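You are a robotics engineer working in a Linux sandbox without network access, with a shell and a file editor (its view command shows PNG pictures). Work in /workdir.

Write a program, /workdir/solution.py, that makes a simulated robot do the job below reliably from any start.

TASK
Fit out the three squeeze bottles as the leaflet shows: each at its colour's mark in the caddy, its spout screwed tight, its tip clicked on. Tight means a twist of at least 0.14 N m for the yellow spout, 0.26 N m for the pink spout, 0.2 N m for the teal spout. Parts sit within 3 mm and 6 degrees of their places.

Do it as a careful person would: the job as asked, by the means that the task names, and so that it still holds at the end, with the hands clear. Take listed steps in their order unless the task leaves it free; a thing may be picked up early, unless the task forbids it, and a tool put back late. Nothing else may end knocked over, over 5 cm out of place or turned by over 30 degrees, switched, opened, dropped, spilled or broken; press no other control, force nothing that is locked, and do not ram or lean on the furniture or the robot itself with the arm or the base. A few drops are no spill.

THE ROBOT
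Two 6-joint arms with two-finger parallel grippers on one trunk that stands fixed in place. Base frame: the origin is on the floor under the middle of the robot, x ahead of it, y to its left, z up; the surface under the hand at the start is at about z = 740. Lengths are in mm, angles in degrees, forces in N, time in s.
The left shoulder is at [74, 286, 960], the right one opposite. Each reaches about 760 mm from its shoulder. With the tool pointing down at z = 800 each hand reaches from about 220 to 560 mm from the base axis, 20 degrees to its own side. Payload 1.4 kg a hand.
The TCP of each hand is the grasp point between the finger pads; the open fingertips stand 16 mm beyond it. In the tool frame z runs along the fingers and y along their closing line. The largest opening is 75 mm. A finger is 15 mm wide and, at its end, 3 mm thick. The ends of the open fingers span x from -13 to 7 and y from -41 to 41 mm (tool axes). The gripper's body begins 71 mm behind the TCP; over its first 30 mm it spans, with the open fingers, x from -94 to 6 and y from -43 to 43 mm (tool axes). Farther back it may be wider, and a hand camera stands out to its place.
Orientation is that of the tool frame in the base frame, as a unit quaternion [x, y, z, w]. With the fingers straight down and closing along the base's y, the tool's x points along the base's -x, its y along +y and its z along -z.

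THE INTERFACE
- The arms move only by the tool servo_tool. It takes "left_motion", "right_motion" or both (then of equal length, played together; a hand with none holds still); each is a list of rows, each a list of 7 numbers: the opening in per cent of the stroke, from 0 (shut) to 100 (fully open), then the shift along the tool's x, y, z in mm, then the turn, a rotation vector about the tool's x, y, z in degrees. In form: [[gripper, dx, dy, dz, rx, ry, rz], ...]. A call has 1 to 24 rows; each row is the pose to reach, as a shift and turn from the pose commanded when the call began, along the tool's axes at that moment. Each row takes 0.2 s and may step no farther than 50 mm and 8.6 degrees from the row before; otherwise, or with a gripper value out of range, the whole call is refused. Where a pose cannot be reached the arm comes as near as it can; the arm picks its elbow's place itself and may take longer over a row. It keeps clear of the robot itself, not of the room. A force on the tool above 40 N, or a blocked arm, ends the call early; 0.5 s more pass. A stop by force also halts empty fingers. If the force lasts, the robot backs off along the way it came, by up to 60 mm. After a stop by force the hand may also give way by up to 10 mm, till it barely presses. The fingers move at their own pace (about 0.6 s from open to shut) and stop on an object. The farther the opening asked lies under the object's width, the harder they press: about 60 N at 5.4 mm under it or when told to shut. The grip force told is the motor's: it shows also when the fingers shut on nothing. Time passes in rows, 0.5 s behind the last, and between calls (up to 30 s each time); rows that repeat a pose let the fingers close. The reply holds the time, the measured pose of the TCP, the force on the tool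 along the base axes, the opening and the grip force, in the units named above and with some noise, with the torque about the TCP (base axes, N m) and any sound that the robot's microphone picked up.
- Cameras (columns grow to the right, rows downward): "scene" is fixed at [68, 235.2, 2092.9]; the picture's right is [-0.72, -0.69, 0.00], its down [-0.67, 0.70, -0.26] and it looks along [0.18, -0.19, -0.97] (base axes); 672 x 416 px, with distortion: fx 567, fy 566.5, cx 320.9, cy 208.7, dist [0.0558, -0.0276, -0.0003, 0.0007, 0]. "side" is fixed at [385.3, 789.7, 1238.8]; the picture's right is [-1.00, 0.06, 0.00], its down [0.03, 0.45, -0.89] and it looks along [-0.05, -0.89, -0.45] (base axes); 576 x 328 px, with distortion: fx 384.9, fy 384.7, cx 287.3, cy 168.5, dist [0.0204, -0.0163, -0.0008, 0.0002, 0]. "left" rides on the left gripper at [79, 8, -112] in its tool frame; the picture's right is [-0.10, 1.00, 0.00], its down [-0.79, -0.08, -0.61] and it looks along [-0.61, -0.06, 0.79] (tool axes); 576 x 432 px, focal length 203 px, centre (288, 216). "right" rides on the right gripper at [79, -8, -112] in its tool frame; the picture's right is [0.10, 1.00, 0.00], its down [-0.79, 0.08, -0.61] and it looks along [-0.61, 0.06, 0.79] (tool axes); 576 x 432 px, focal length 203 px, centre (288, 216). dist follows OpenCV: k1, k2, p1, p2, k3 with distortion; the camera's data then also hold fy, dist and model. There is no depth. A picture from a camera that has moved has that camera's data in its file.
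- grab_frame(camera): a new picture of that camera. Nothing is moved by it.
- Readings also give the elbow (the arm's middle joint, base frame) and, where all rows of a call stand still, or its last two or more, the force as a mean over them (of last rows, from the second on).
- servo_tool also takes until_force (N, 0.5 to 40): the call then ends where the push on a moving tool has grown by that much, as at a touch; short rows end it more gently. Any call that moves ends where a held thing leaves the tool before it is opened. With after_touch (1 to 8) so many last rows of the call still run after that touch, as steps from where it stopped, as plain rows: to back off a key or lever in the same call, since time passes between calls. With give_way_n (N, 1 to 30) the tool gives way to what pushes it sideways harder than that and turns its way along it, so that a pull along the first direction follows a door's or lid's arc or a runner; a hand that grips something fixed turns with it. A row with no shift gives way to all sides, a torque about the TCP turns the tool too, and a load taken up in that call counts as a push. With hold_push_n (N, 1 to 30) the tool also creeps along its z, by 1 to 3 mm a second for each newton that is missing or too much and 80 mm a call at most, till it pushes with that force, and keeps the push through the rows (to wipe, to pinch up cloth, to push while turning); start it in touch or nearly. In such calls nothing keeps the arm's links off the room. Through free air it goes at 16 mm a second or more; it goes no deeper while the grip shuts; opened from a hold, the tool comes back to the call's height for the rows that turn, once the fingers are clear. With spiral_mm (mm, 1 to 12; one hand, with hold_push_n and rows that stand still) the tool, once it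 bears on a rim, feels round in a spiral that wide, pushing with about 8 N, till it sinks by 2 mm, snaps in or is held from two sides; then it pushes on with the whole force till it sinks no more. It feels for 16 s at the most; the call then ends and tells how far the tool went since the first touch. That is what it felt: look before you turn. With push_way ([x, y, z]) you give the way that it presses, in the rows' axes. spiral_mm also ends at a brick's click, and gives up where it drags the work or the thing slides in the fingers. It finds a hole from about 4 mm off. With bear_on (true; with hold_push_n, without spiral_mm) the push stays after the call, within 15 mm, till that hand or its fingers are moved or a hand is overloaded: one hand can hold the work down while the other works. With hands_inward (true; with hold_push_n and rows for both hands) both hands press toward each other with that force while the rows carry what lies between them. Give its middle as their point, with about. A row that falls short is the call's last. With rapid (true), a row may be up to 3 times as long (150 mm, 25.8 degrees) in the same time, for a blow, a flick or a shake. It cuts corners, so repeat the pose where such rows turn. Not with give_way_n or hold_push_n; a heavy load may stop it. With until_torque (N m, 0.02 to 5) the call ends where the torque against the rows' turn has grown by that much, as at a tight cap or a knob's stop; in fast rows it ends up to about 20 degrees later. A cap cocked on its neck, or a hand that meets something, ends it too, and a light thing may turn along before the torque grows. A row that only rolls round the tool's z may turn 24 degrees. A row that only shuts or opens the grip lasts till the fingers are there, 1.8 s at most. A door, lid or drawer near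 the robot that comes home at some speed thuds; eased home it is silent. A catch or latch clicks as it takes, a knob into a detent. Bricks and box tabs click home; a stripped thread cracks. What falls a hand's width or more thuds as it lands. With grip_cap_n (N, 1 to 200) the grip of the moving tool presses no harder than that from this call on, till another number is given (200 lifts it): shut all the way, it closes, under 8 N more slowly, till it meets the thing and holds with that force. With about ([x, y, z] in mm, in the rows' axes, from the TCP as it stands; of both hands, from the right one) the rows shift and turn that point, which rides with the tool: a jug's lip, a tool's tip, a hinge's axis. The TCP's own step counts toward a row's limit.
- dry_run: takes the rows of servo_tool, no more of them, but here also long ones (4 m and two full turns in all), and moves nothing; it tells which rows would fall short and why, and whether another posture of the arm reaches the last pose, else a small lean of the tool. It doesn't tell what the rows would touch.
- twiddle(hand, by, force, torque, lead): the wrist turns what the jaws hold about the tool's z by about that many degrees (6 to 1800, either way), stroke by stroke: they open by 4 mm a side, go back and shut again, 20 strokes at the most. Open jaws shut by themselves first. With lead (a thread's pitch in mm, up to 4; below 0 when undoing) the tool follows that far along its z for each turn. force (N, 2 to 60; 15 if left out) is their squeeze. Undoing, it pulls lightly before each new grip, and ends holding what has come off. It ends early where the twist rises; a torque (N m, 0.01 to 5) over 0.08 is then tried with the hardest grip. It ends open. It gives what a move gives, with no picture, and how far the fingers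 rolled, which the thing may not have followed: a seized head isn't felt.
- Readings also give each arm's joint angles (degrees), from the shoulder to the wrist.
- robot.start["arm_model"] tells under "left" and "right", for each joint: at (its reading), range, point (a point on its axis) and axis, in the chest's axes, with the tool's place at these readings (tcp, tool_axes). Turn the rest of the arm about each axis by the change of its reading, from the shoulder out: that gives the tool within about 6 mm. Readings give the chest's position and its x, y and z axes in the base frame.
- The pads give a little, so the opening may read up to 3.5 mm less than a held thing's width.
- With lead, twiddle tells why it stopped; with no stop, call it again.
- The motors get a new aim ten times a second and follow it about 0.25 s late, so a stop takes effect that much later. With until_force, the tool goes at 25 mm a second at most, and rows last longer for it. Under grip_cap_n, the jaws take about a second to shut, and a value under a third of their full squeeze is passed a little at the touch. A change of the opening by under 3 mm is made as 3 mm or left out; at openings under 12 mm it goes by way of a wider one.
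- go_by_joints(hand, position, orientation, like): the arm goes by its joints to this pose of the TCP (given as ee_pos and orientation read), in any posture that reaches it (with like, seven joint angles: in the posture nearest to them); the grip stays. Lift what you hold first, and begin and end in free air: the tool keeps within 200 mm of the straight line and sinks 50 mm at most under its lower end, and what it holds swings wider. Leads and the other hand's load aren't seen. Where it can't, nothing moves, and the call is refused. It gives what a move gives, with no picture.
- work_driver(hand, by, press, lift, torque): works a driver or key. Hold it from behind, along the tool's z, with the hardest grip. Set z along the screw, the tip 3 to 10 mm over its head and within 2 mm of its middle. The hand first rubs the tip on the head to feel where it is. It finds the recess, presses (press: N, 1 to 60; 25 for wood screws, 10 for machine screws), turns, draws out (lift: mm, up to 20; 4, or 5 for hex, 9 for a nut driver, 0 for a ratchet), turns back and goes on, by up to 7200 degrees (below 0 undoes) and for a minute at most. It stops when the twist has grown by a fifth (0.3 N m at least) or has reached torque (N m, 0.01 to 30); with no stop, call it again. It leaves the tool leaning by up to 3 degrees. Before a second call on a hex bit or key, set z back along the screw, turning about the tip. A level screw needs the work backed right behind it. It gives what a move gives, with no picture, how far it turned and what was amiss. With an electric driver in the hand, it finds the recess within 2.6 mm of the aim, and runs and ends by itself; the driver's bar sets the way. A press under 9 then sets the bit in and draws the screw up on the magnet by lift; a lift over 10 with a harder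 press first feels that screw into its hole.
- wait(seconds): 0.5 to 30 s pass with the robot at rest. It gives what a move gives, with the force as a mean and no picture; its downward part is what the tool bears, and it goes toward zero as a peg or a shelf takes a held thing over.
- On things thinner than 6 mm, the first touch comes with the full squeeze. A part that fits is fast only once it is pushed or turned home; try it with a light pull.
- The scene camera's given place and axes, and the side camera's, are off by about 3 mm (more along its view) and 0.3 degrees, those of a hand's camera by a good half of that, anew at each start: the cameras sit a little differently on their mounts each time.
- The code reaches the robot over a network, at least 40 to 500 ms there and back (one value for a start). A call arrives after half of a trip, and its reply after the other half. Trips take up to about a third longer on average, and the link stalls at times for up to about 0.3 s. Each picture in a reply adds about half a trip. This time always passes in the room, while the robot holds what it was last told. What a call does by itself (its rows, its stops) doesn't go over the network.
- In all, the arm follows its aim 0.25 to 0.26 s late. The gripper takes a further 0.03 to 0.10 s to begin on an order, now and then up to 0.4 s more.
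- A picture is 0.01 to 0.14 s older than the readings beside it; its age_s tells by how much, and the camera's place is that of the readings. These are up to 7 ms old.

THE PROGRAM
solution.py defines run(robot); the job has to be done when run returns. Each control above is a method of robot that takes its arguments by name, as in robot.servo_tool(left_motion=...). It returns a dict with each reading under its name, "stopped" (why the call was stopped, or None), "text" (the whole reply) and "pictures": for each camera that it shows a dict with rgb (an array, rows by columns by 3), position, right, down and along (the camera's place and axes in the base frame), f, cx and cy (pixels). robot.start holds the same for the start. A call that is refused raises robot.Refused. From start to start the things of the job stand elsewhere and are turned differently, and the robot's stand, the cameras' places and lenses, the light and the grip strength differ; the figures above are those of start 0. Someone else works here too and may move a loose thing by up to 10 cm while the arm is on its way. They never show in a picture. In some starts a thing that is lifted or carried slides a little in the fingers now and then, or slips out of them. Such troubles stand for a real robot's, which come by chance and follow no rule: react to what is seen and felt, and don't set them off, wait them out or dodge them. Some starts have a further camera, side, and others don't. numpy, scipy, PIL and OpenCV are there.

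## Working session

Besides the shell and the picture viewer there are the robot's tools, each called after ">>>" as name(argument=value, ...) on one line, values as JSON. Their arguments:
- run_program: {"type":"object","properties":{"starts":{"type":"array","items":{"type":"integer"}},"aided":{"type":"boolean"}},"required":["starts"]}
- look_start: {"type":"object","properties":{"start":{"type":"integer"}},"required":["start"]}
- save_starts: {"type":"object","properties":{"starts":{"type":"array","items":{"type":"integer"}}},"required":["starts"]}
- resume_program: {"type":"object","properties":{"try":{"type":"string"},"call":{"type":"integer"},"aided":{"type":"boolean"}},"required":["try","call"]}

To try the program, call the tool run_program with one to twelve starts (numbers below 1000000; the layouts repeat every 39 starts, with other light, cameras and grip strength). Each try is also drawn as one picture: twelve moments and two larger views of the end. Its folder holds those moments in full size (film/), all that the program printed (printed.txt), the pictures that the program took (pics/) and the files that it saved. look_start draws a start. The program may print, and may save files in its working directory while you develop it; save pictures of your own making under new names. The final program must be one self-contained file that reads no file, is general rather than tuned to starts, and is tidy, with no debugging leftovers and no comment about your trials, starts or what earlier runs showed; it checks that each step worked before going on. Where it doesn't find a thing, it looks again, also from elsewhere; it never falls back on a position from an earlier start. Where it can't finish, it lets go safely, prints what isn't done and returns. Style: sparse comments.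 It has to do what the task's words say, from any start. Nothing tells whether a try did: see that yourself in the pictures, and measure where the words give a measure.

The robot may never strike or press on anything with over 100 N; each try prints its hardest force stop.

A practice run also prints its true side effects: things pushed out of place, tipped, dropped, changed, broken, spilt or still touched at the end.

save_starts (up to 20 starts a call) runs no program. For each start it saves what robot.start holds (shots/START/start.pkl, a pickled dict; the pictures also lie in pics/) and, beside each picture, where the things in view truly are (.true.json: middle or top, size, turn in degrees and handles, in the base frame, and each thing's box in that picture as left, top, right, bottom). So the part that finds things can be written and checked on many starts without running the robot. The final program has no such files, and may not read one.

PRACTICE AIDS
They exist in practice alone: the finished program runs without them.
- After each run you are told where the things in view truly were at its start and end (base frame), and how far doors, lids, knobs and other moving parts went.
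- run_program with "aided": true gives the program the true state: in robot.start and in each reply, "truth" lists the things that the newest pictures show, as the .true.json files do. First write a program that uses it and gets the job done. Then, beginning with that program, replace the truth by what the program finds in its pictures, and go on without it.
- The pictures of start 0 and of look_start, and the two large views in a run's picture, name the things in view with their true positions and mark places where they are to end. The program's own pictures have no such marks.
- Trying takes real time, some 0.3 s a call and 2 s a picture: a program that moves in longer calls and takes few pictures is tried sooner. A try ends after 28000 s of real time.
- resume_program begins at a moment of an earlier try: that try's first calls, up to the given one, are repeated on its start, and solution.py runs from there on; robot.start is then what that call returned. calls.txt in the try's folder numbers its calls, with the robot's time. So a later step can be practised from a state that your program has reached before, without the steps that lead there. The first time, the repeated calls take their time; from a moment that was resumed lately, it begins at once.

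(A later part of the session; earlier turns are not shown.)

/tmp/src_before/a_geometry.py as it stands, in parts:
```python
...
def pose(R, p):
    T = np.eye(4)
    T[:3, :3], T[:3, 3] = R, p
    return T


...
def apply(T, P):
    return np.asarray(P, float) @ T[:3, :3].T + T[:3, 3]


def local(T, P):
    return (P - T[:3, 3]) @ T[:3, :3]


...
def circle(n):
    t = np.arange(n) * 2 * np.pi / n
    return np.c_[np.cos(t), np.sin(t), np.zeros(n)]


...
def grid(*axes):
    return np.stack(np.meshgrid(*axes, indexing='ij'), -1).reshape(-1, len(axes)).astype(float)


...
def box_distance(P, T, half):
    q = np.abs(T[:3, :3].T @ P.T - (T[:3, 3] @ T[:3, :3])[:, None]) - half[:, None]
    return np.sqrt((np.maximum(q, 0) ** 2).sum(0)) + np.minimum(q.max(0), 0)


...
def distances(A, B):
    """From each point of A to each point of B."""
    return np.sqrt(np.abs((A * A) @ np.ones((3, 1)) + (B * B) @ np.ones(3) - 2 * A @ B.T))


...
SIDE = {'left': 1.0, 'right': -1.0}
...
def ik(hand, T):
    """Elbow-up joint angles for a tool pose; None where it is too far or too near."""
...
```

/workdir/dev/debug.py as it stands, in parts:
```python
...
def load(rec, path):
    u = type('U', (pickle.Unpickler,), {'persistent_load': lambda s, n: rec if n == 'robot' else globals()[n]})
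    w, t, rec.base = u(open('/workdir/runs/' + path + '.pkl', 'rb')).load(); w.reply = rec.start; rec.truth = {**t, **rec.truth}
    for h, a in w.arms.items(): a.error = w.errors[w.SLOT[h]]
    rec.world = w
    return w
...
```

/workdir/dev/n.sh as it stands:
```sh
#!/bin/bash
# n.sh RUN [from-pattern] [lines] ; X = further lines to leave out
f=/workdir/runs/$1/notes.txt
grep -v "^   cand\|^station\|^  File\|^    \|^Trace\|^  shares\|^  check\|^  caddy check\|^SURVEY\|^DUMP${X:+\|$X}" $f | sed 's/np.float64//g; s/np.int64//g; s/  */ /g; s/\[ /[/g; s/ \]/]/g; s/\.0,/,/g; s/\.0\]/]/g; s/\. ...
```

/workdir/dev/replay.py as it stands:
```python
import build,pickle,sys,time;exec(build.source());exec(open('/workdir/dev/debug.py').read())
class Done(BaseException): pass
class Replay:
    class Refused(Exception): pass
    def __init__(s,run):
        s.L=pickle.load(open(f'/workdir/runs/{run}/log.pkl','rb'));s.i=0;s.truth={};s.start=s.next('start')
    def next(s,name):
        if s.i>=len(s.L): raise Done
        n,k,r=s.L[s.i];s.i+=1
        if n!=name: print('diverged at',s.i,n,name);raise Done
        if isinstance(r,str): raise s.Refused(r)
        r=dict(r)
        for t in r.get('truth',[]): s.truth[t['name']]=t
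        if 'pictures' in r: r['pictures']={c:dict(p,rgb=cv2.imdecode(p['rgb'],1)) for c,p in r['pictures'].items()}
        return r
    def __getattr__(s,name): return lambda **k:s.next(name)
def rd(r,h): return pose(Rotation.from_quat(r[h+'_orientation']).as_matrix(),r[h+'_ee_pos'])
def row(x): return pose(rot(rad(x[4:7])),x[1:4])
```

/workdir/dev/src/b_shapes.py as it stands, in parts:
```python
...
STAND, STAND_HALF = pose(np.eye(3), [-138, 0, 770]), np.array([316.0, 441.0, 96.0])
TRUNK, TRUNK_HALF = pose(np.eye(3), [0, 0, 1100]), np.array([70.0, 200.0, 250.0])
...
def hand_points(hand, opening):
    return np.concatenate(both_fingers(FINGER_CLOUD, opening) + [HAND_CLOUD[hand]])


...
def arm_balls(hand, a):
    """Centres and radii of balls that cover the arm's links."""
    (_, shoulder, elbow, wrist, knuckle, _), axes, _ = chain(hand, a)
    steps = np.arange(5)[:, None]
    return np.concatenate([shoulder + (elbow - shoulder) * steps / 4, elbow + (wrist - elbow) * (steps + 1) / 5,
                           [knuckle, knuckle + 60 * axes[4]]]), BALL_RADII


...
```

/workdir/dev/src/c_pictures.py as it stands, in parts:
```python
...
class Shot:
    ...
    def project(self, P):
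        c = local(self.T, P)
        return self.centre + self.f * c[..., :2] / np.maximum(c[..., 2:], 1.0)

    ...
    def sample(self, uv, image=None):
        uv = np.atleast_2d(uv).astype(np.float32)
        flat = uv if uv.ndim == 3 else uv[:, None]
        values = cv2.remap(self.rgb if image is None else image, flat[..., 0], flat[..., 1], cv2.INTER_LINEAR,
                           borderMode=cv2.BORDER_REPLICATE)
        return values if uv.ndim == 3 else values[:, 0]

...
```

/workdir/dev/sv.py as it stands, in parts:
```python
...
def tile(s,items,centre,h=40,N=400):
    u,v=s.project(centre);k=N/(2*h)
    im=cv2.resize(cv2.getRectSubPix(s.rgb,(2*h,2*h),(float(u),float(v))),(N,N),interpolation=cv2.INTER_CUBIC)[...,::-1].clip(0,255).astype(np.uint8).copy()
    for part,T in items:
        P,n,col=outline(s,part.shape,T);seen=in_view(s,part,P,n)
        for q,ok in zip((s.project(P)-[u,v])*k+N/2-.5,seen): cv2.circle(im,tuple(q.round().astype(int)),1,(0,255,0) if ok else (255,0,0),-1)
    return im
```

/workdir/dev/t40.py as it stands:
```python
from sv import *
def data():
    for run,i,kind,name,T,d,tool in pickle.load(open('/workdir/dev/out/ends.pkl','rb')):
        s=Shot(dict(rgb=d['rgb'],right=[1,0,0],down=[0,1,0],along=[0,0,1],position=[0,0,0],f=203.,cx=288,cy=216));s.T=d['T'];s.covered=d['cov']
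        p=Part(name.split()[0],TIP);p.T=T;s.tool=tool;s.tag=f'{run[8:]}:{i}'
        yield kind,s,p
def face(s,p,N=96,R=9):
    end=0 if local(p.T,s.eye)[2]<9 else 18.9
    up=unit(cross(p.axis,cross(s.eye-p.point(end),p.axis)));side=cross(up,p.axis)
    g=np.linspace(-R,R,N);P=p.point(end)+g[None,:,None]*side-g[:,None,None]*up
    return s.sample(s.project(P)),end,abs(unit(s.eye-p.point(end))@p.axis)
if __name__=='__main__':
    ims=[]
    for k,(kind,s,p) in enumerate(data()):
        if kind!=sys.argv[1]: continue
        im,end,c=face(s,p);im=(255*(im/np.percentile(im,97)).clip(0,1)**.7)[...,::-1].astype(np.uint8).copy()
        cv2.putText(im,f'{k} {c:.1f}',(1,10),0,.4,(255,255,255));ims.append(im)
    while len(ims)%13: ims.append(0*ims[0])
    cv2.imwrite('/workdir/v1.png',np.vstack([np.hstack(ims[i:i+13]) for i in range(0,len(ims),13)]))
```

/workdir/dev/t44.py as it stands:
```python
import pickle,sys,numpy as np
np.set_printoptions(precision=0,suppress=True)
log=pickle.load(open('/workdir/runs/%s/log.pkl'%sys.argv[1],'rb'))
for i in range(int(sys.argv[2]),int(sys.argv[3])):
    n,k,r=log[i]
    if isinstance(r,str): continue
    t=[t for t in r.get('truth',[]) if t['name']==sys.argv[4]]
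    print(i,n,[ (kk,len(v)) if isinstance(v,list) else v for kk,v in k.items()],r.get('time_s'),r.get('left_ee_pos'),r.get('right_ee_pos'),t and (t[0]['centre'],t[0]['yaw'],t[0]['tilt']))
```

```bash
cd /workdir/runs; grep "MOVE\|gripped" 026_start10/notes.txt | head -4 | cut -c1-170; python ../dev/t44.py 026_start10 73 83 "yellow spout" | cut -c1-150;  python ../dev/t44.py 026_start8 30 36 "yellow spout" | cut -c1-150; grep "MOVE\|gripped" 026_start8/notes.txt | head -2 | cut -c1-170; python ../dev/t44.py 026_start23 30 36 "yellow spout" | cut -c1-150; grep "MOVE\|gripped" 026_start23/notes.txt | head -2 | cut -c1-170
```

```text
MOVE yellow tip via right -96 [-2.5  0.  12.5] [253 -13 759] l-6 > [250 -64 759] l-6 cost 6.20 call 29 true [249.0, -6.0, 746.0] y157 t88
gripped yellow tip 0.88 11.60 29.5
MOVE yellow tip via right -84 [-3.8  0.  12.7] [253 -13 759] l-6 > [ 392 -345  758] l6 cost 4.71 call 40 true [249.0, -5.0, 771.0] y156 t88
caddy gripped 0.82 21.10
73 grab_frame ['left'] None None None ([372.0, -233.0, 765.0], 165.0, 90)
74 servo_tool [('left_motion', 4)] 189.2 [405.2, 43.5, 805.1] [259.9, -471.1, 1044.2] ([372.0, -233.0, 765.0], 165.0, 90)
75 servo_tool [('left_motion', 4)] 190.7 [406.4, 46.0, 805.9] [259.8, -470.9, 1044.5] ([372.0, -233.0, 765.0], 165.0, 90)
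76 servo_tool [('left_motion', 7)] 192.8 [405.9, 44.0, 788.1] [259.8, -471.0, 1044.6] ([372.0, -233.0, 765.0], 165.0, 90)
77 servo_tool [('left_motion', 3)] 194.0 [406.5, 43.7, 788.9] [259.9, -471.0, 1044.7] ([372.0, -233.0, 765.0], 165.0, 90)
78 servo_tool [('left_motion', 3)] 195.3 [406.9, 45.5, 788.9] [259.9, -471.0, 1044.8] ([372.0, -233.0, 765.0], 165.0, 90)
79 servo_tool [('left_motion', 3)] 196.5 [406.6, 44.4, 788.9] [259.9, -471.0, 1044.9] ([372.0, -233.0, 765.0], 165.0, 90)
80 servo_tool [('left_motion', 3)] 197.8 [407.6, 45.8, 789.1] [259.9, -471.0, 1044.9] ([372.0, -233.0, 765.0], 165.0, 90)
81 servo_tool [('left_motion', 2), 50] 199.1 [407.9, 46.4, 789.5] [259.9, -471.0, 1045.0] ([373.0, -230.0, 765.0], 75.0, 90)
82 servo_tool [('left_motion', 9)] 201.5 [402.6, 47.5, 812.7] [259.9, -471.3, 1045.1] ([373.0, -231.0, 765.0], 75.0, 90)
30 servo_tool [('right_motion', 6)] 87.2 [260.5, 470.4, 1045.1] [355.1, -107.4, 782.3] ([501.0, -308.0, 765.0], 144.0, 90)
31 grab_frame ['right'] None None None ([501.0, -308.0, 765.0], 144.0, 90)
32 servo_tool [('right_motion', 4)] 89.5 [260.4, 470.4, 1045.3] [356.0, -107.2, 782.5] ([501.0, -308.0, 765.0], 144.0, 90)
33 servo_tool [('right_motion', 6)] 91.5 [260.4, 470.5, 1045.4] [355.7, -106.8, 770.0] ([501.0, -308.0, 765.0], 144.0, 90)
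34 servo_tool [('right_motion', 2), 30] 93.8 [260.3, 470.7, 1045.5] [355.9, -106.6, 769.7] ([500.0, -310.0, 765.0], -129.0, 90)
35 servo_tool [('right_motion', 7)] 96.0 [260.3, 470.6, 1045.7] [357.4, -107.5, 797.2] ([500.0, -310.0, 765.0], -129.0, 90)
MOVE yellow tip via right 0 [0. 0. 8.] [ 349 -106  769] l0 > [ 400 -345  760] l0 cost 2.41 call 28 true [355.0, -110.0, 758.0] y-90 t0
gripped yellow tip 0.77 11.80 30.2
30 grab_frame ['right'] None None None ([440.0, -185.0, 765.0], -84.0, 90)
31 servo_tool [('right_motion', 6)] 85.3 [262.3, 470.6, 1047.6] [353.0, -1.9, 786.0] ([440.0, -185.0, 765.0], -84.0, 90)
32 grab_frame ['right'] None None None ([440.0, -185.0, 765.0], -84.0, 90)
33 servo_tool [('right_motion', 6)] 87.5 [262.2, 470.5, 1047.8] [352.7, -1.5, 771.2] ([440.0, -185.0, 765.0], -84.0, 90)
34 servo_tool [('right_motion', 2), 30] 89.6 [262.2, 470.5, 1047.8] [353.7, -0.5, 770.8] ([442.0, -184.0, 765.0], 5.0, 90)
35 servo_tool [('right_motion', 7)] 91.7 [262.2, 470.5, 1047.9] [355.2, 1.3, 798.7] ([442.0, -184.0, 765.0], 5.0, 90)
MOVE yellow tip via right 0 [0. 0. 8.] [352 -11 769] l0 > [250  30 760] l0 cost 2.61 call 27 true [355.0, -10.0, 758.0] y-90 t0
gripped yellow tip 0.89 12.20 23.6
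```

```bash
cd /workdir/dev; cat t41.py | head -50; cat t42.py; cat x_base.py | head -30; grep -h "STOPPED" ../runs/02[3-6]*/notes.txt | cut -c1-200 | sort | uniq -c | sort -rn | head -30
```

```text
from t40 import *
OPEN={2,4,5,8,10,17,25,27,31,33,35,37,40,44,47,51,57,74,84,86,90,93,95,105,121,124,127}
def feat(s,p,r,pc,sh,raw):
    end=0 if local(p.T,s.eye)[2]<9 else 18.9
    P=grid(np.linspace(-sh,sh,5),np.linspace(-sh,sh,5),[end])[:,None]+np.vstack([circle(8)*1.2,circle(24)*r])
    v=np.log(s.sample(s.project(apply(p.T,P))).sum(2)+raw)
    return (np.percentile(v[:,8:],pc,axis=1)-v[:,:8].mean(1)).max()
D=[(k,s,p) for k,(kind,s,p) in enumerate(data()) if kind=='view' and k!=74]
res=[]
for r,pc,sh,raw in itertools.product((3.8,4.3,4.8),(5,15,30,45),(.6,1.2,1.8),(10,40)):
    f=np.array([feat(s,p,r,pc,sh,raw) for k,s,p in D]);o=np.array([k in OPEN for k,s,p in D])
    res.append((np.sort(f[o])[0]/np.sort(f[~o])[-1].clip(.005),r,pc,sh,raw,np.sort(f[o])[:5].round(2),np.sort(f[~o])[-5:].round(2),[D[i][0] for i in np.flatnonzero(~o)[np.argsort(f[~o])[-2:]]],[D[i][0] for i in np.flatnonzero(o)[np.argsort(f[o])[:2]]]))
for x in sorted(res,key=lambda x:-x[0])[:12]: print(*x)
from sv import *
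import glob
# tool pose at the grip against the true tip
for f in sorted(glob.glob('/workdir/runs/026_start*')):
    L=pickle.load(open(f+'/log.pkl','rb'));out=[];tr={}
    for i,(n,k,r) in enumerate(L[:-8]):
        if isinstance(r,str): continue
        for t in r.get('truth',[]): tr[t['name']]=t
        if n=='servo_tool' and k.get('grip_cap_n')==30:
            h='left' if 'left_motion' in k else 'right';st=r['_state'];T=st['tools'][h]
            name=min((p for p in st['parts'] if 'tip' in p),key=lambda p:norm(st['parts'][p][:3,3]-T[:3,3]))
            b=tr['bottle board'];B=st['places']['board'];G=pose(rz(rad(b['yaw'])),b['centre']);G=G if G[:3,0]@B[:3,0]>0 else G@pose(rz(np.pi),[0,0,0]);G=G@inv(B);G[2,3]=0
            j=next(j for j in range(i+1,i+8) if L[j][0]=='grab_frame');t2={t['name']:t for t in L[j][2]['truth']}.get(name)
            a=local(G@T,np.array(tr[name]['centre']));c=local(G@L[j][2]['_state']['tools'][h],np.array(t2['centre'])) if t2 else None
            tips=apply(T,[[6.5,0,15.5],[-3,0,15.5]])[:,2].min()-(tr[name]['centre'][2]-(6.2 if tr[name]['tilt']>45 and tr[name]['tilt']<135 else 9.4))
            out.append(f"{i}{h[0]} w{r[h+'_gripper_width']} gap{tips:.1f} {a.round().astype(int)}>{c if c is None else c.round().astype(int)}".replace('[ ','[').replace('  ',' '))
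    print(f[-7:],' | '.join(out[:7]))
import pickle
np.set_printoptions(precision=2, suppress=True, linewidth=170)
LOG = []
def read(r, h):
    return pose(Rotation.from_quat(r[h + '_orientation']).as_matrix(), r[h + '_ee_pos'])
def tool(p, lean=0, head=0, roll=0):
    return pose(rz(np.radians(head)) @ ry(-np.radians(lean)) @ DOWN @ rz(np.radians(roll)), p)
class X:
    def __init__(s, robot):
        s.robot = robot; s.r = robot.start
        s.cmd = {h: read(s.r, h) for h in SIDE}; s.g = {h: 100 for h in SIDE}
        LOG.append(('start', None, robot.start))
    def call(s, name, **k):
        r = getattr(s.robot, name)(**k)
        if 'left_ee_pos' in r: s.r = r
        LOG.append((name, dict(k, cmd=dict(s.cmd)), r))
        return r
    def rows(s, h, Ts, g=None, **k):
        if g is not None: s.g[h] = g
        for i in range(0, len(Ts), 24):
            part = Ts[i:i + 24]
            rows = []
            for T in part:
                D = inv(s.cmd[h]) @ T
                rows.append([s.g[h], *map(float, D[:3, 3]), *map(float, np.degrees(rotvec(D[:3, :3])))])
            s.cmd[h] = part[-1]
            r = s.call('servo_tool', **{h + '_motion': rows}, **k)
            if r['stopped']: print('STOPPED', r['stopped']); break
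        return r
    def line(s, h, T, step=40, hold=0, **k):
      6 STOPPED stopped in row 4 (right hand): the arm was blocked; the commanded pose is now the measured one []
      6 STOPPED stopped in row 4 (left hand): the arm was blocked; the commanded pose is now the measured one []
      1 STOPPED stopped in row 4 (right hand): the held thing left the tool; the commanded pose is now the measured one []
      1 STOPPED stopped in row 3 (right hand): the held thing left the tool; the commanded pose is now the measured one []
      1 STOPPED stopped in row 3 (left hand): the held thing left the tool; the commanded pose is now the measured one []
      1 STOPPED stopped in row 3 (left hand): the arm was blocked; the commanded pose is now the measured one []
      1 STOPPED stopped in row 24 (right hand): the held thing left the tool; the commanded pose is now the measured one []
      1 STOPPED None ['row 7 (row 7: the arm would meet the other arm; short by 5.0 mm and 1.0 degrees)']
      1 STOPPED None ['row 7 (row 7: the arm would meet the other arm; short by 4.0 mm and 0.0 degrees)']
      1 STOPPED None ['row 4 (row 4: the arm would meet the other arm; short by 5.0 mm and 4.0 degrees)']
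      1 STOPPED None ['row 2 (row 2: the arm would meet the other arm; short by 1.0 mm and 4.0 degrees)']
      1 STOPPED None ['row 16 (row 16: the arm would meet the other arm; short by 6.0 mm and 4.0 degrees)']
      1 STOPPED None ["row 8 (row 8: the arm would meet the robot's body; short by 12.0 mm and 3.0 degrees)"]
```

```bash
cd /workdir/dev; cat sv.py | head -40; cat > t45.py <<'E'
from sv import *
import glob
# nominal arm-arm gaps over all calls, against the robot's own complaints
def nominal(r,h):
    T=pose(Rotation.from_quat(r[h+'_orientation']).as_matrix(),r[h+'_ee_pos']); a=ik(h,T)
    return (a,T,r[h+'_gripper_width']) if a is not None else None
def pair(r):
    A,B=nominal(r,'left'),nominal(r,'right')
    if A is None or B is None: return None
    out={}
    bl,rl=arm_balls('left',A[0]);br,rr=arm_balls('right',B[0])
    D=distances(bl,br)-rl[:,None]-rr; out['bb']=(D.min(),np.unravel_index(D.argmin(),D.shape))
    Pl,Pr=apply(A[1],hand_points('left',A[2])),apply(B[1],hand_points('right',B[2]))
    d=distances(Pl,br)-rr; e=distances(Pr,bl)-rl
    out['hb']=(d.min(),hand_points('left',A[2])[d.min(1).argmin()].round(),d.min(0).argmin()) if d.min()<e.min() else (e.min(),hand_points('right',B[2])[e.min(1).argmin()].round(),e.min(0).argmin())
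    D=distances(Pl,Pr);i,j=np.unravel_index(D.argmin(),D.shape); out['hh']=(D.min(),hand_points('left',A[2])[i].round(),hand_points('right',B[2])[j].round())
    return out
low=[]
for f in sorted(glob.glob('/workdir/runs/02[3-6]_start*')):
    try: L=pickle.load(open(f+'/log.pkl','rb'))
    except Exception: continue
    for i,(n,k,r) in enumerate(L):
        if isinstance(r,str) or 'left_ee_pos' not in r: continue
        hit=[v for key,v in r.items() if 'out of reach' in key]
        o=pair(r)
        if o is None: continue
        if hit: print(f[-11:],i,hit[0][-70:],{k:tuple(np.round(x).astype(int).tolist() for x in v) for k,v in o.items()})
        else: low.append((f[-11:],i,o))
for key in 'bb','hb','hh':
    seen=set()
    for f,i,o in sorted(low,key=lambda l:l[2][key][0]):
        if f not in seen and len(seen)<6: seen.add(f); print(key,f,i,tuple(np.round(x).astype(int).tolist() for x in o[key]))
E
python t45.py
```

```text
"""helpers to rebuild shots from a log"""
from replay import *
def rebuild(L,i,name):
    c=L[i][1]['camera'];p=L[i][2]['pictures'][c];s=Shot(dict(p,rgb=cv2.imdecode(p['rgb'],1)));st=L[i][2]['_state'];s.T=st['shot']
    parts={n:Part(n.split()[0],globals()[n.split()[1].upper()]) for n in st['parts']}
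    for n,q in parts.items(): q.T=st['parts'][n]
    s.solids=[(q,q.T) for q in parts.values()]; o='left' if c=='right' else 'right'
    s.cover([apply(st['tools'][c],P) for P in hand_pieces(L[i][2].get(c+'_gripper_width') or width(L,i,c))],2)
    low,high=hand_boxes(width(L,i,o)); s.boxes=[('hand',st['tools'][o]@np.diag([1,sd,1,1]),low-1,high+1) for sd in (1,-1)]
    s.boxes.append(('caddy',st['places']['caddy'],-CADDY_HALF[None],CADDY_HALF[None]))
    return s,parts,st
def width(L,i,h):
    while isinstance(L[i][2],str) or h+'_gripper_width' not in L[i][2]: i-=1
    return L[i][2][h+'_gripper_width']
def tile(s,items,centre,h=40,N=400):
    u,v=s.project(centre);k=N/(2*h)
    im=cv2.resize(cv2.getRectSubPix(s.rgb,(2*h,2*h),(float(u),float(v))),(N,N),interpolation=cv2.INTER_CUBIC)[...,::-1].clip(0,255).astype(np.uint8).copy()
    for part,T in items:
        P,n,col=outline(s,part.shape,T);seen=in_view(s,part,P,n)
        for q,ok in zip((s.project(P)-[u,v])*k+N/2-.5,seen): cv2.circle(im,tuple(q.round().astype(int)),1,(0,255,0) if ok else (255,0,0),-1)
    return im
026_start10 326  7: the arm would meet the other arm; short by 5.0 mm and 1.0 degrees) {'bb': (81, [11, 11]), 'hb': (11, [-92, 62, -51], 11), 'hh': (58, [-53, 38, -33], [-94, 45, -88])}
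026_start23 164  7: the arm would meet the other arm; short by 4.0 mm and 0.0 degrees) {'bb': (4, [3, 9]), 'hb': (34, [98, -21, -136], 5), 'hh': (76, [6, -61, -51], [8, -23, 16])}
/026_start4 406 the arm would meet the robot's body; short by 12.0 mm and 3.0 degrees) {'bb': (157, [11, 8]), 'hb': (160, [-92, -38, -51], 10), 'hh': (138, [-92, -62, -51], [-94, 45, -88])}
/026_start8 521  2: the arm would meet the other arm; short by 1.0 mm and 4.0 degrees) {'bb': (69, [11, 11]), 'hb': (-3, [-92, -38, -51], 11), 'hh': (7, [-43, -57, -42], [7, 45, -88])}
/026_start8 661 16: the arm would meet the other arm; short by 6.0 mm and 4.0 degrees) {'bb': (44, [11, 9]), 'hb': (-3, [-92, 62, -51], 11), 'hh': (4, [-18, 43, 0], [-54, 45, -62])}
/026_start9 366  4: the arm would meet the other arm; short by 5.0 mm and 4.0 degrees) {'bb': (5, [8, 11]), 'hb': (38, [-13, -31, -200], 7), 'hh': (21, [6, -61, -51], [6, -15, -15])}
bb /026_start9 369 (-4, [7, 11])
bb /026_start1 123 (25, [9, 7])
bb 026_start10 384 (26, [7, 11])
bb 026_start23 159 (28, [4, 9])
bb /026_start8 150 (28, [11, 8])
bb 026_start14 265 (30, [9, 5])
hb /026_start8 523 (-3, [-92, -38, -51], 11)
hb 026_start10 327 (11, [-92, 62, -51], 11)
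hb 026_start21 449 (11, [-92, -61, -51], 7)
hb /026_start5 233 (12, [98, -5, -109], 11)
hb /026_start1 300 (21, [98, -5, -109], 11)
hb 024_start18 263 (21, [98, -21, -109], 11)
hh 024_start16 318 (1, [98, 8, -109], [7, 45, -88])
hh /026_start1 311 (1, [72, -5, -109], [-92, -37, -62])
hh /024_start0 422 (2, [8, -18, 16], [-6, 47, -15])
hh /024_start3 649 (3, [-13, -45, -88], [98, 5, -109])
hh /026_start8 662 (4, [-18, 43, 0], [-54, 45, -62])
hh /026_start5 216 (4, [-92, -62, -62], [98, 5, -109])
```

```bash
cd /workdir/dev; cat > t46.py <<'E'
from sv import *
import glob
def nominal(r,h):
    T=pose(Rotation.from_quat(r[h+'_orientation']).as_matrix(),r[h+'_ee_pos']); a=ik(h,T)
    return (a,T,r[h+'_gripper_width']) if a is not None else None
low=[]
for f in sorted(glob.glob('/workdir/runs/02[3-6]_start*')):
    try: L=pickle.load(open(f+'/log.pkl','rb'))
    except Exception: continue
    for i,(n,k,r) in enumerate(L):
        if isinstance(r,str) or 'left_ee_pos' not in r: continue
        hit=[v for key,v in r.items() if 'out of reach' in key and 'body' in v]
        for h in SIDE:
            A=nominal(r,h)
            if A is None or h+'_motion' not in k: continue
            b,rad_=arm_balls(h,A[0]);H=hand_points(h,A[2]);P=apply(A[1],H)
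            o={}
            for nm,B,half in (('trunk',TRUNK,TRUNK_HALF),('stand',STAND,STAND_HALF)):
                d=box_distance(P,B,half);e=box_distance(b[3:],B,half)-rad_[3:]
                o[nm+'h']=(d.min(),H[d.argmin()],P[d.argmin()]);o[nm+'b']=(e.min(),e.argmin()+3,b[e.argmin()+3])
            if hit: print(f[-11:],i,h,np.degrees(A[0]).round(),A[1][:3,3],{k:tuple(np.round(x).astype(int).tolist() for x in v) for k,v in o.items()})
            else: low.append((f[-11:],i,o))
for key in low[0][2]:
    seen=set()
    for f,i,o in sorted(low,key=lambda l:l[2][key][0]):
        if f not in seen and len(seen)<3: seen.add(f); print(key,f,i,tuple(np.round(x).astype(int).tolist() for x in o[key]))
E
python t46.py; ./n.sh 026_start4 "teal tip\|ttip" 200 | grep -B6 -A2 "robot's body"; python t42.py | cut -c1-330
```

```text
/026_start4 406 left [-45. -38.  48. -40.   8.  14.] [205.  171.8 956.5] {'trunkh': (37, [72, -5, -136], [88, 232, 1036]), 'trunkb': (24, 8, [102, 258, 1182]), 'standh': (73, [8, -40, 16], [187, 136, 939]), 'standb': (202, 3, [-11, 372, 1116])}
trunkh 026_start21 455 (20, [7, 45, -88], [84, -214, 1226])
trunkh /024_start0 492 (36, [6, 62, -51], [106, -172, 969])
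trunkh 026_start10 311 (46, [98, 21, -136], [116, 88, 993])
trunkb 026_start10 335 (1, 3, [119, -156, 1104])
trunkb /026_start5 469 (4, 3, [122, 160, 1107])
trunkb 026_start23 66 (6, 3, [112, -233, 1147])
standh /026_start9 298 (-18, [-75, -31, -200], [160, -92, 845])
standh 026_start20 260 (-5, [98, -5, -109], [173, -72, 861])
standh 026_start10 332 (0, [-94, 45, -62], [178, 158, 845])
standb /026_start9 298 (-9, 10, [209, -71, 859])
standb /026_start4 249 (12, 10, [226, 94, 886])
standb 026_start19 286 (16, 10, [231, 59, 884])
 under 0.23 [-2.1 1.3 2.1]
 under 0.44 [-2.2 0.1 1.6]
 under 0.17 [0.2 -1.1 1.6]
 over 0.43 [0.8 -0.4 -0.3] 0.81 tilt 10.66 [41.4 29 44.6] true [473, 37, 903] y19 t107 true [433, 9, 870] y97 t0 call 398
 off 48.78 10.66 0.92
held ttip 0.97 0.97 [-0.9 -0.1 -0.6] [0 0.9 -0]
STOPPED None ["row 8 (row 8: the arm would meet the robot's body; short by 12.0 mm and 3.0 degrees)"]
TROUBLE the left arm was stopped call 406 pass_through
held ttip 0.80 0.77 [0.7 0.3 0.5] [-0 -4.9 0]
_start1 39l w11.8 gap1.4 [6 -1 11]>[5 0 9] | 260l w11.8 gap1.2 [2 0 12]>[2 0 11] | 363l w11.8 gap0.3 [2 -1 12]>[1 -1 12]
start10 37r w11.6 gap3.6 [-7 0 12]>[-6 0 13] | 277r w11.9 gap-0.2 [-1 3 12]>[-2 0 12] | 301r w12.2 gap2.2 [1 0 9]>[0 1 8] | 370r w12.2 gap5.2 [0 -2 12]>[0 -1 11]
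start14 39l w12.2 gap1.1 [5 -1 11]>[5 0 9] | 66r w11.4 gap3.1 [3 1 12]>[3 2 72] | 104l w12.2 gap-0.6 [2 0 9]>[2 1 9]
start19 45l w11.8 gap-0.8 [3 -2 8]>[3 1 8] | 67l w12.0 gap-0.7 [3 1 9]>[3 1 9] | 280r w11.8 gap1.4 [1 1 13]>[1 -1 12] | 332r w12.0 gap1.1 [2 1 13]>[2 -1 12] | 387l w11.0 gap3.6 [3 -1 14]>[4 0 13]
start20 41r w11.9 gap2.6 [-1 0 12]>[-1 1 11] | 94r w11.9 gap1.1 [-8 0 13]>[-8 0 13] | 271l w11.9 gap0.1 [0 0 12]>[0 0 12] | 314l w11.9 gap-0.7 [5 0 9]>[5 -1 8] | 334l w12.2 gap0.4 [-6 -2 10]>[-6 -2 9] | 354l w11.9 gap1.2 [5 0 11]>[4 0 10] | 372l w11.9 gap3.0 [0 -1 10]>[-1 -1 9]
start21 44r w12.2 gap1.4 [-1 1 11]>[-3 -1 9] | 289r w11.8 gap1.6 [-4 -2 15]>[-3 0 15] | 310r w11.8 gap0.9 [1 -1 8]>[1 -1 8]
start23 34r w12.2 gap4.1 [0 0 10]>[-1 0 9] | 57r w12.2 gap-0.2 [1 0 10]>[0 -1 10] | 276l w11.9 gap4.0 [1 1 11]>[0 2 10]
_start4 42r w12.2 gap3.1 [1 -1 13]>[-1 0 13] | 69r w12.2 gap0.8 [-2 1 10]>[-2 0 10] | 295r w12.2 gap-0.1 [1 1 11]>[3 0 10] | 313r w12.0 gap1.6 [-1 1 11]>[-2 1 11]
_start5 44r w11.8 gap4.8 [2 0 16]>[0 -1 14] | 68r w12.2 gap0.2 [4 -1 10]>[4 -1 9] | 335r w11.6 gap3.6 [1 -2 15]>[3 0 14] | 352r w11.8 gap1.1 [1 -1 13]>[1 -1 12] | 400r w12.2 gap0.6 [-5 0 10]>[-5 0 9] | 452r w12.0 gap1.0 [1 -1 13]>[1 0 12]
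_start6 112r w12.0 gap0.5 [5 -3 10]>[5 -2 9] | 138l w11.6 gap0.9 [4 0 10]>[5 0 10] | 346l w12.2 gap2.1 [-1 -1 15]>[-1 1 15] | 372r w12.0 gap5.5 [2 0 12]>[1 1 11]
_start8 34r w11.8 gap3.7 [-1 -1 10]>[0 -1 10] | 243r w11.9 gap1.0 [0 -1 13]>[0 0 13] | 264r w12.0 gap2.2 [3 1 9]>[2 0 8] | 282r w11.9 gap3.4 [4 2 10]>[4 1 10] | 508r w11.8 gap2.5 [0 -1 9]>[0 0 9] | 565r w12.2 gap2.0 [3 -1 9]>[3 1 9] | 590r w11.8 gap1.9 [-2 2 16]>[-3 1 16]
_start9 34r w12.2 gap-0.0 [0 1 9]>[0 1 9] | 78r w12.0 gap1.2 [-3 0 11]>[-1 1 11] | 288l w12.0 gap1.4 [-2 0 13]>[-1 0 12] | 343r w12.0 gap3.9 [-1 2 16]>[-2 2 15] | 406l w11.2 gap3.1 [-2 -1 15]>[-4 -1 13] | 427l w11.2 gap2.9 [-4 1 15]>[-4 0 14] | 448l w11.4 gap1.9 [-4 -2 14]>[-5 0 13]
```

```bash
cd /workdir/dev; cat t40.py; cat > t47.py <<'E'
from t40 import *
def feat(s,p,r=4.3,pc=30,sh=1.2,raw=40):
    end=0 if local(p.T,s.eye)[2]<9 else 18.9
    P=grid(np.linspace(-sh,sh,5),np.linspace(-sh,sh,5),[end])[:,None]+np.vstack([circle(8)*1.2,circle(24)*r])
    v=np.log(s.sample(s.project(apply(p.T,P))).sum(2)+raw)
    return (np.percentile(v[:,8:],pc,axis=1)-v[:,:8].mean(1)).max(),end
D=[(feat(s,p),k,s,p) for k,(kind,s,p) in enumerate(data()) if kind!='view' and 30<p.tilt<150]
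D.sort(key=lambda d:d[0][0]); tiles=[]
for (f,end),k,s,p in D:
    im=tile(s,[],p.middle,18,110)
    im=np.clip(255*(im/255.)**.6,0,255).astype(np.uint8)
    cv2.putText(im,'%.2f %s'%(f,'O' if end==0 else 'c'),(2,12),0,.42,(255,255,255),1); tiles.append(im)
while len(tiles)%10: tiles.append(tiles[0]*0)
cv2.imwrite('/workdir/v1.png',np.vstack([np.hstack(tiles[i:i+10]) for i in range(0,len(tiles),10)])); print(len(D))
E
python t47.py
```

```text
from sv import *
def data():
    for run,i,kind,name,T,d,tool in pickle.load(open('/workdir/dev/out/ends.pkl','rb')):
        s=Shot(dict(rgb=d['rgb'],right=[1,0,0],down=[0,1,0],along=[0,0,1],position=[0,0,0],f=203.,cx=288,cy=216));s.T=d['T'];s.covered=d['cov']
        p=Part(name.split()[0],TIP);p.T=T;s.tool=tool;s.tag=f'{run[8:]}:{i}'
        yield kind,s,p
def face(s,p,N=96,R=9):
    end=0 if local(p.T,s.eye)[2]<9 else 18.9
    up=unit(cross(p.axis,cross(s.eye-p.point(end),p.axis)));side=cross(up,p.axis)
    g=np.linspace(-R,R,N);P=p.point(end)+g[None,:,None]*side-g[:,None,None]*up
    return s.sample(s.project(P)),end,abs(unit(s.eye-p.point(end))@p.axis)
if __name__=='__main__':
    ims=[]
    for k,(kind,s,p) in enumerate(data()):
        if kind!=sys.argv[1]: continue
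        im,end,c=face(s,p);im=(255*(im/np.percentile(im,97)).clip(0,1)**.7)[...,::-1].astype(np.uint8).copy()
        cv2.putText(im,f'{k} {c:.1f}',(1,10),0,.4,(255,255,255));ims.append(im)
    while len(ims)%13: ims.append(0*ims[0])
    cv2.imwrite('/workdir/v1.png',np.vstack([np.hstack(ims[i:i+13]) for i in range(0,len(ims),13)]))
40
```

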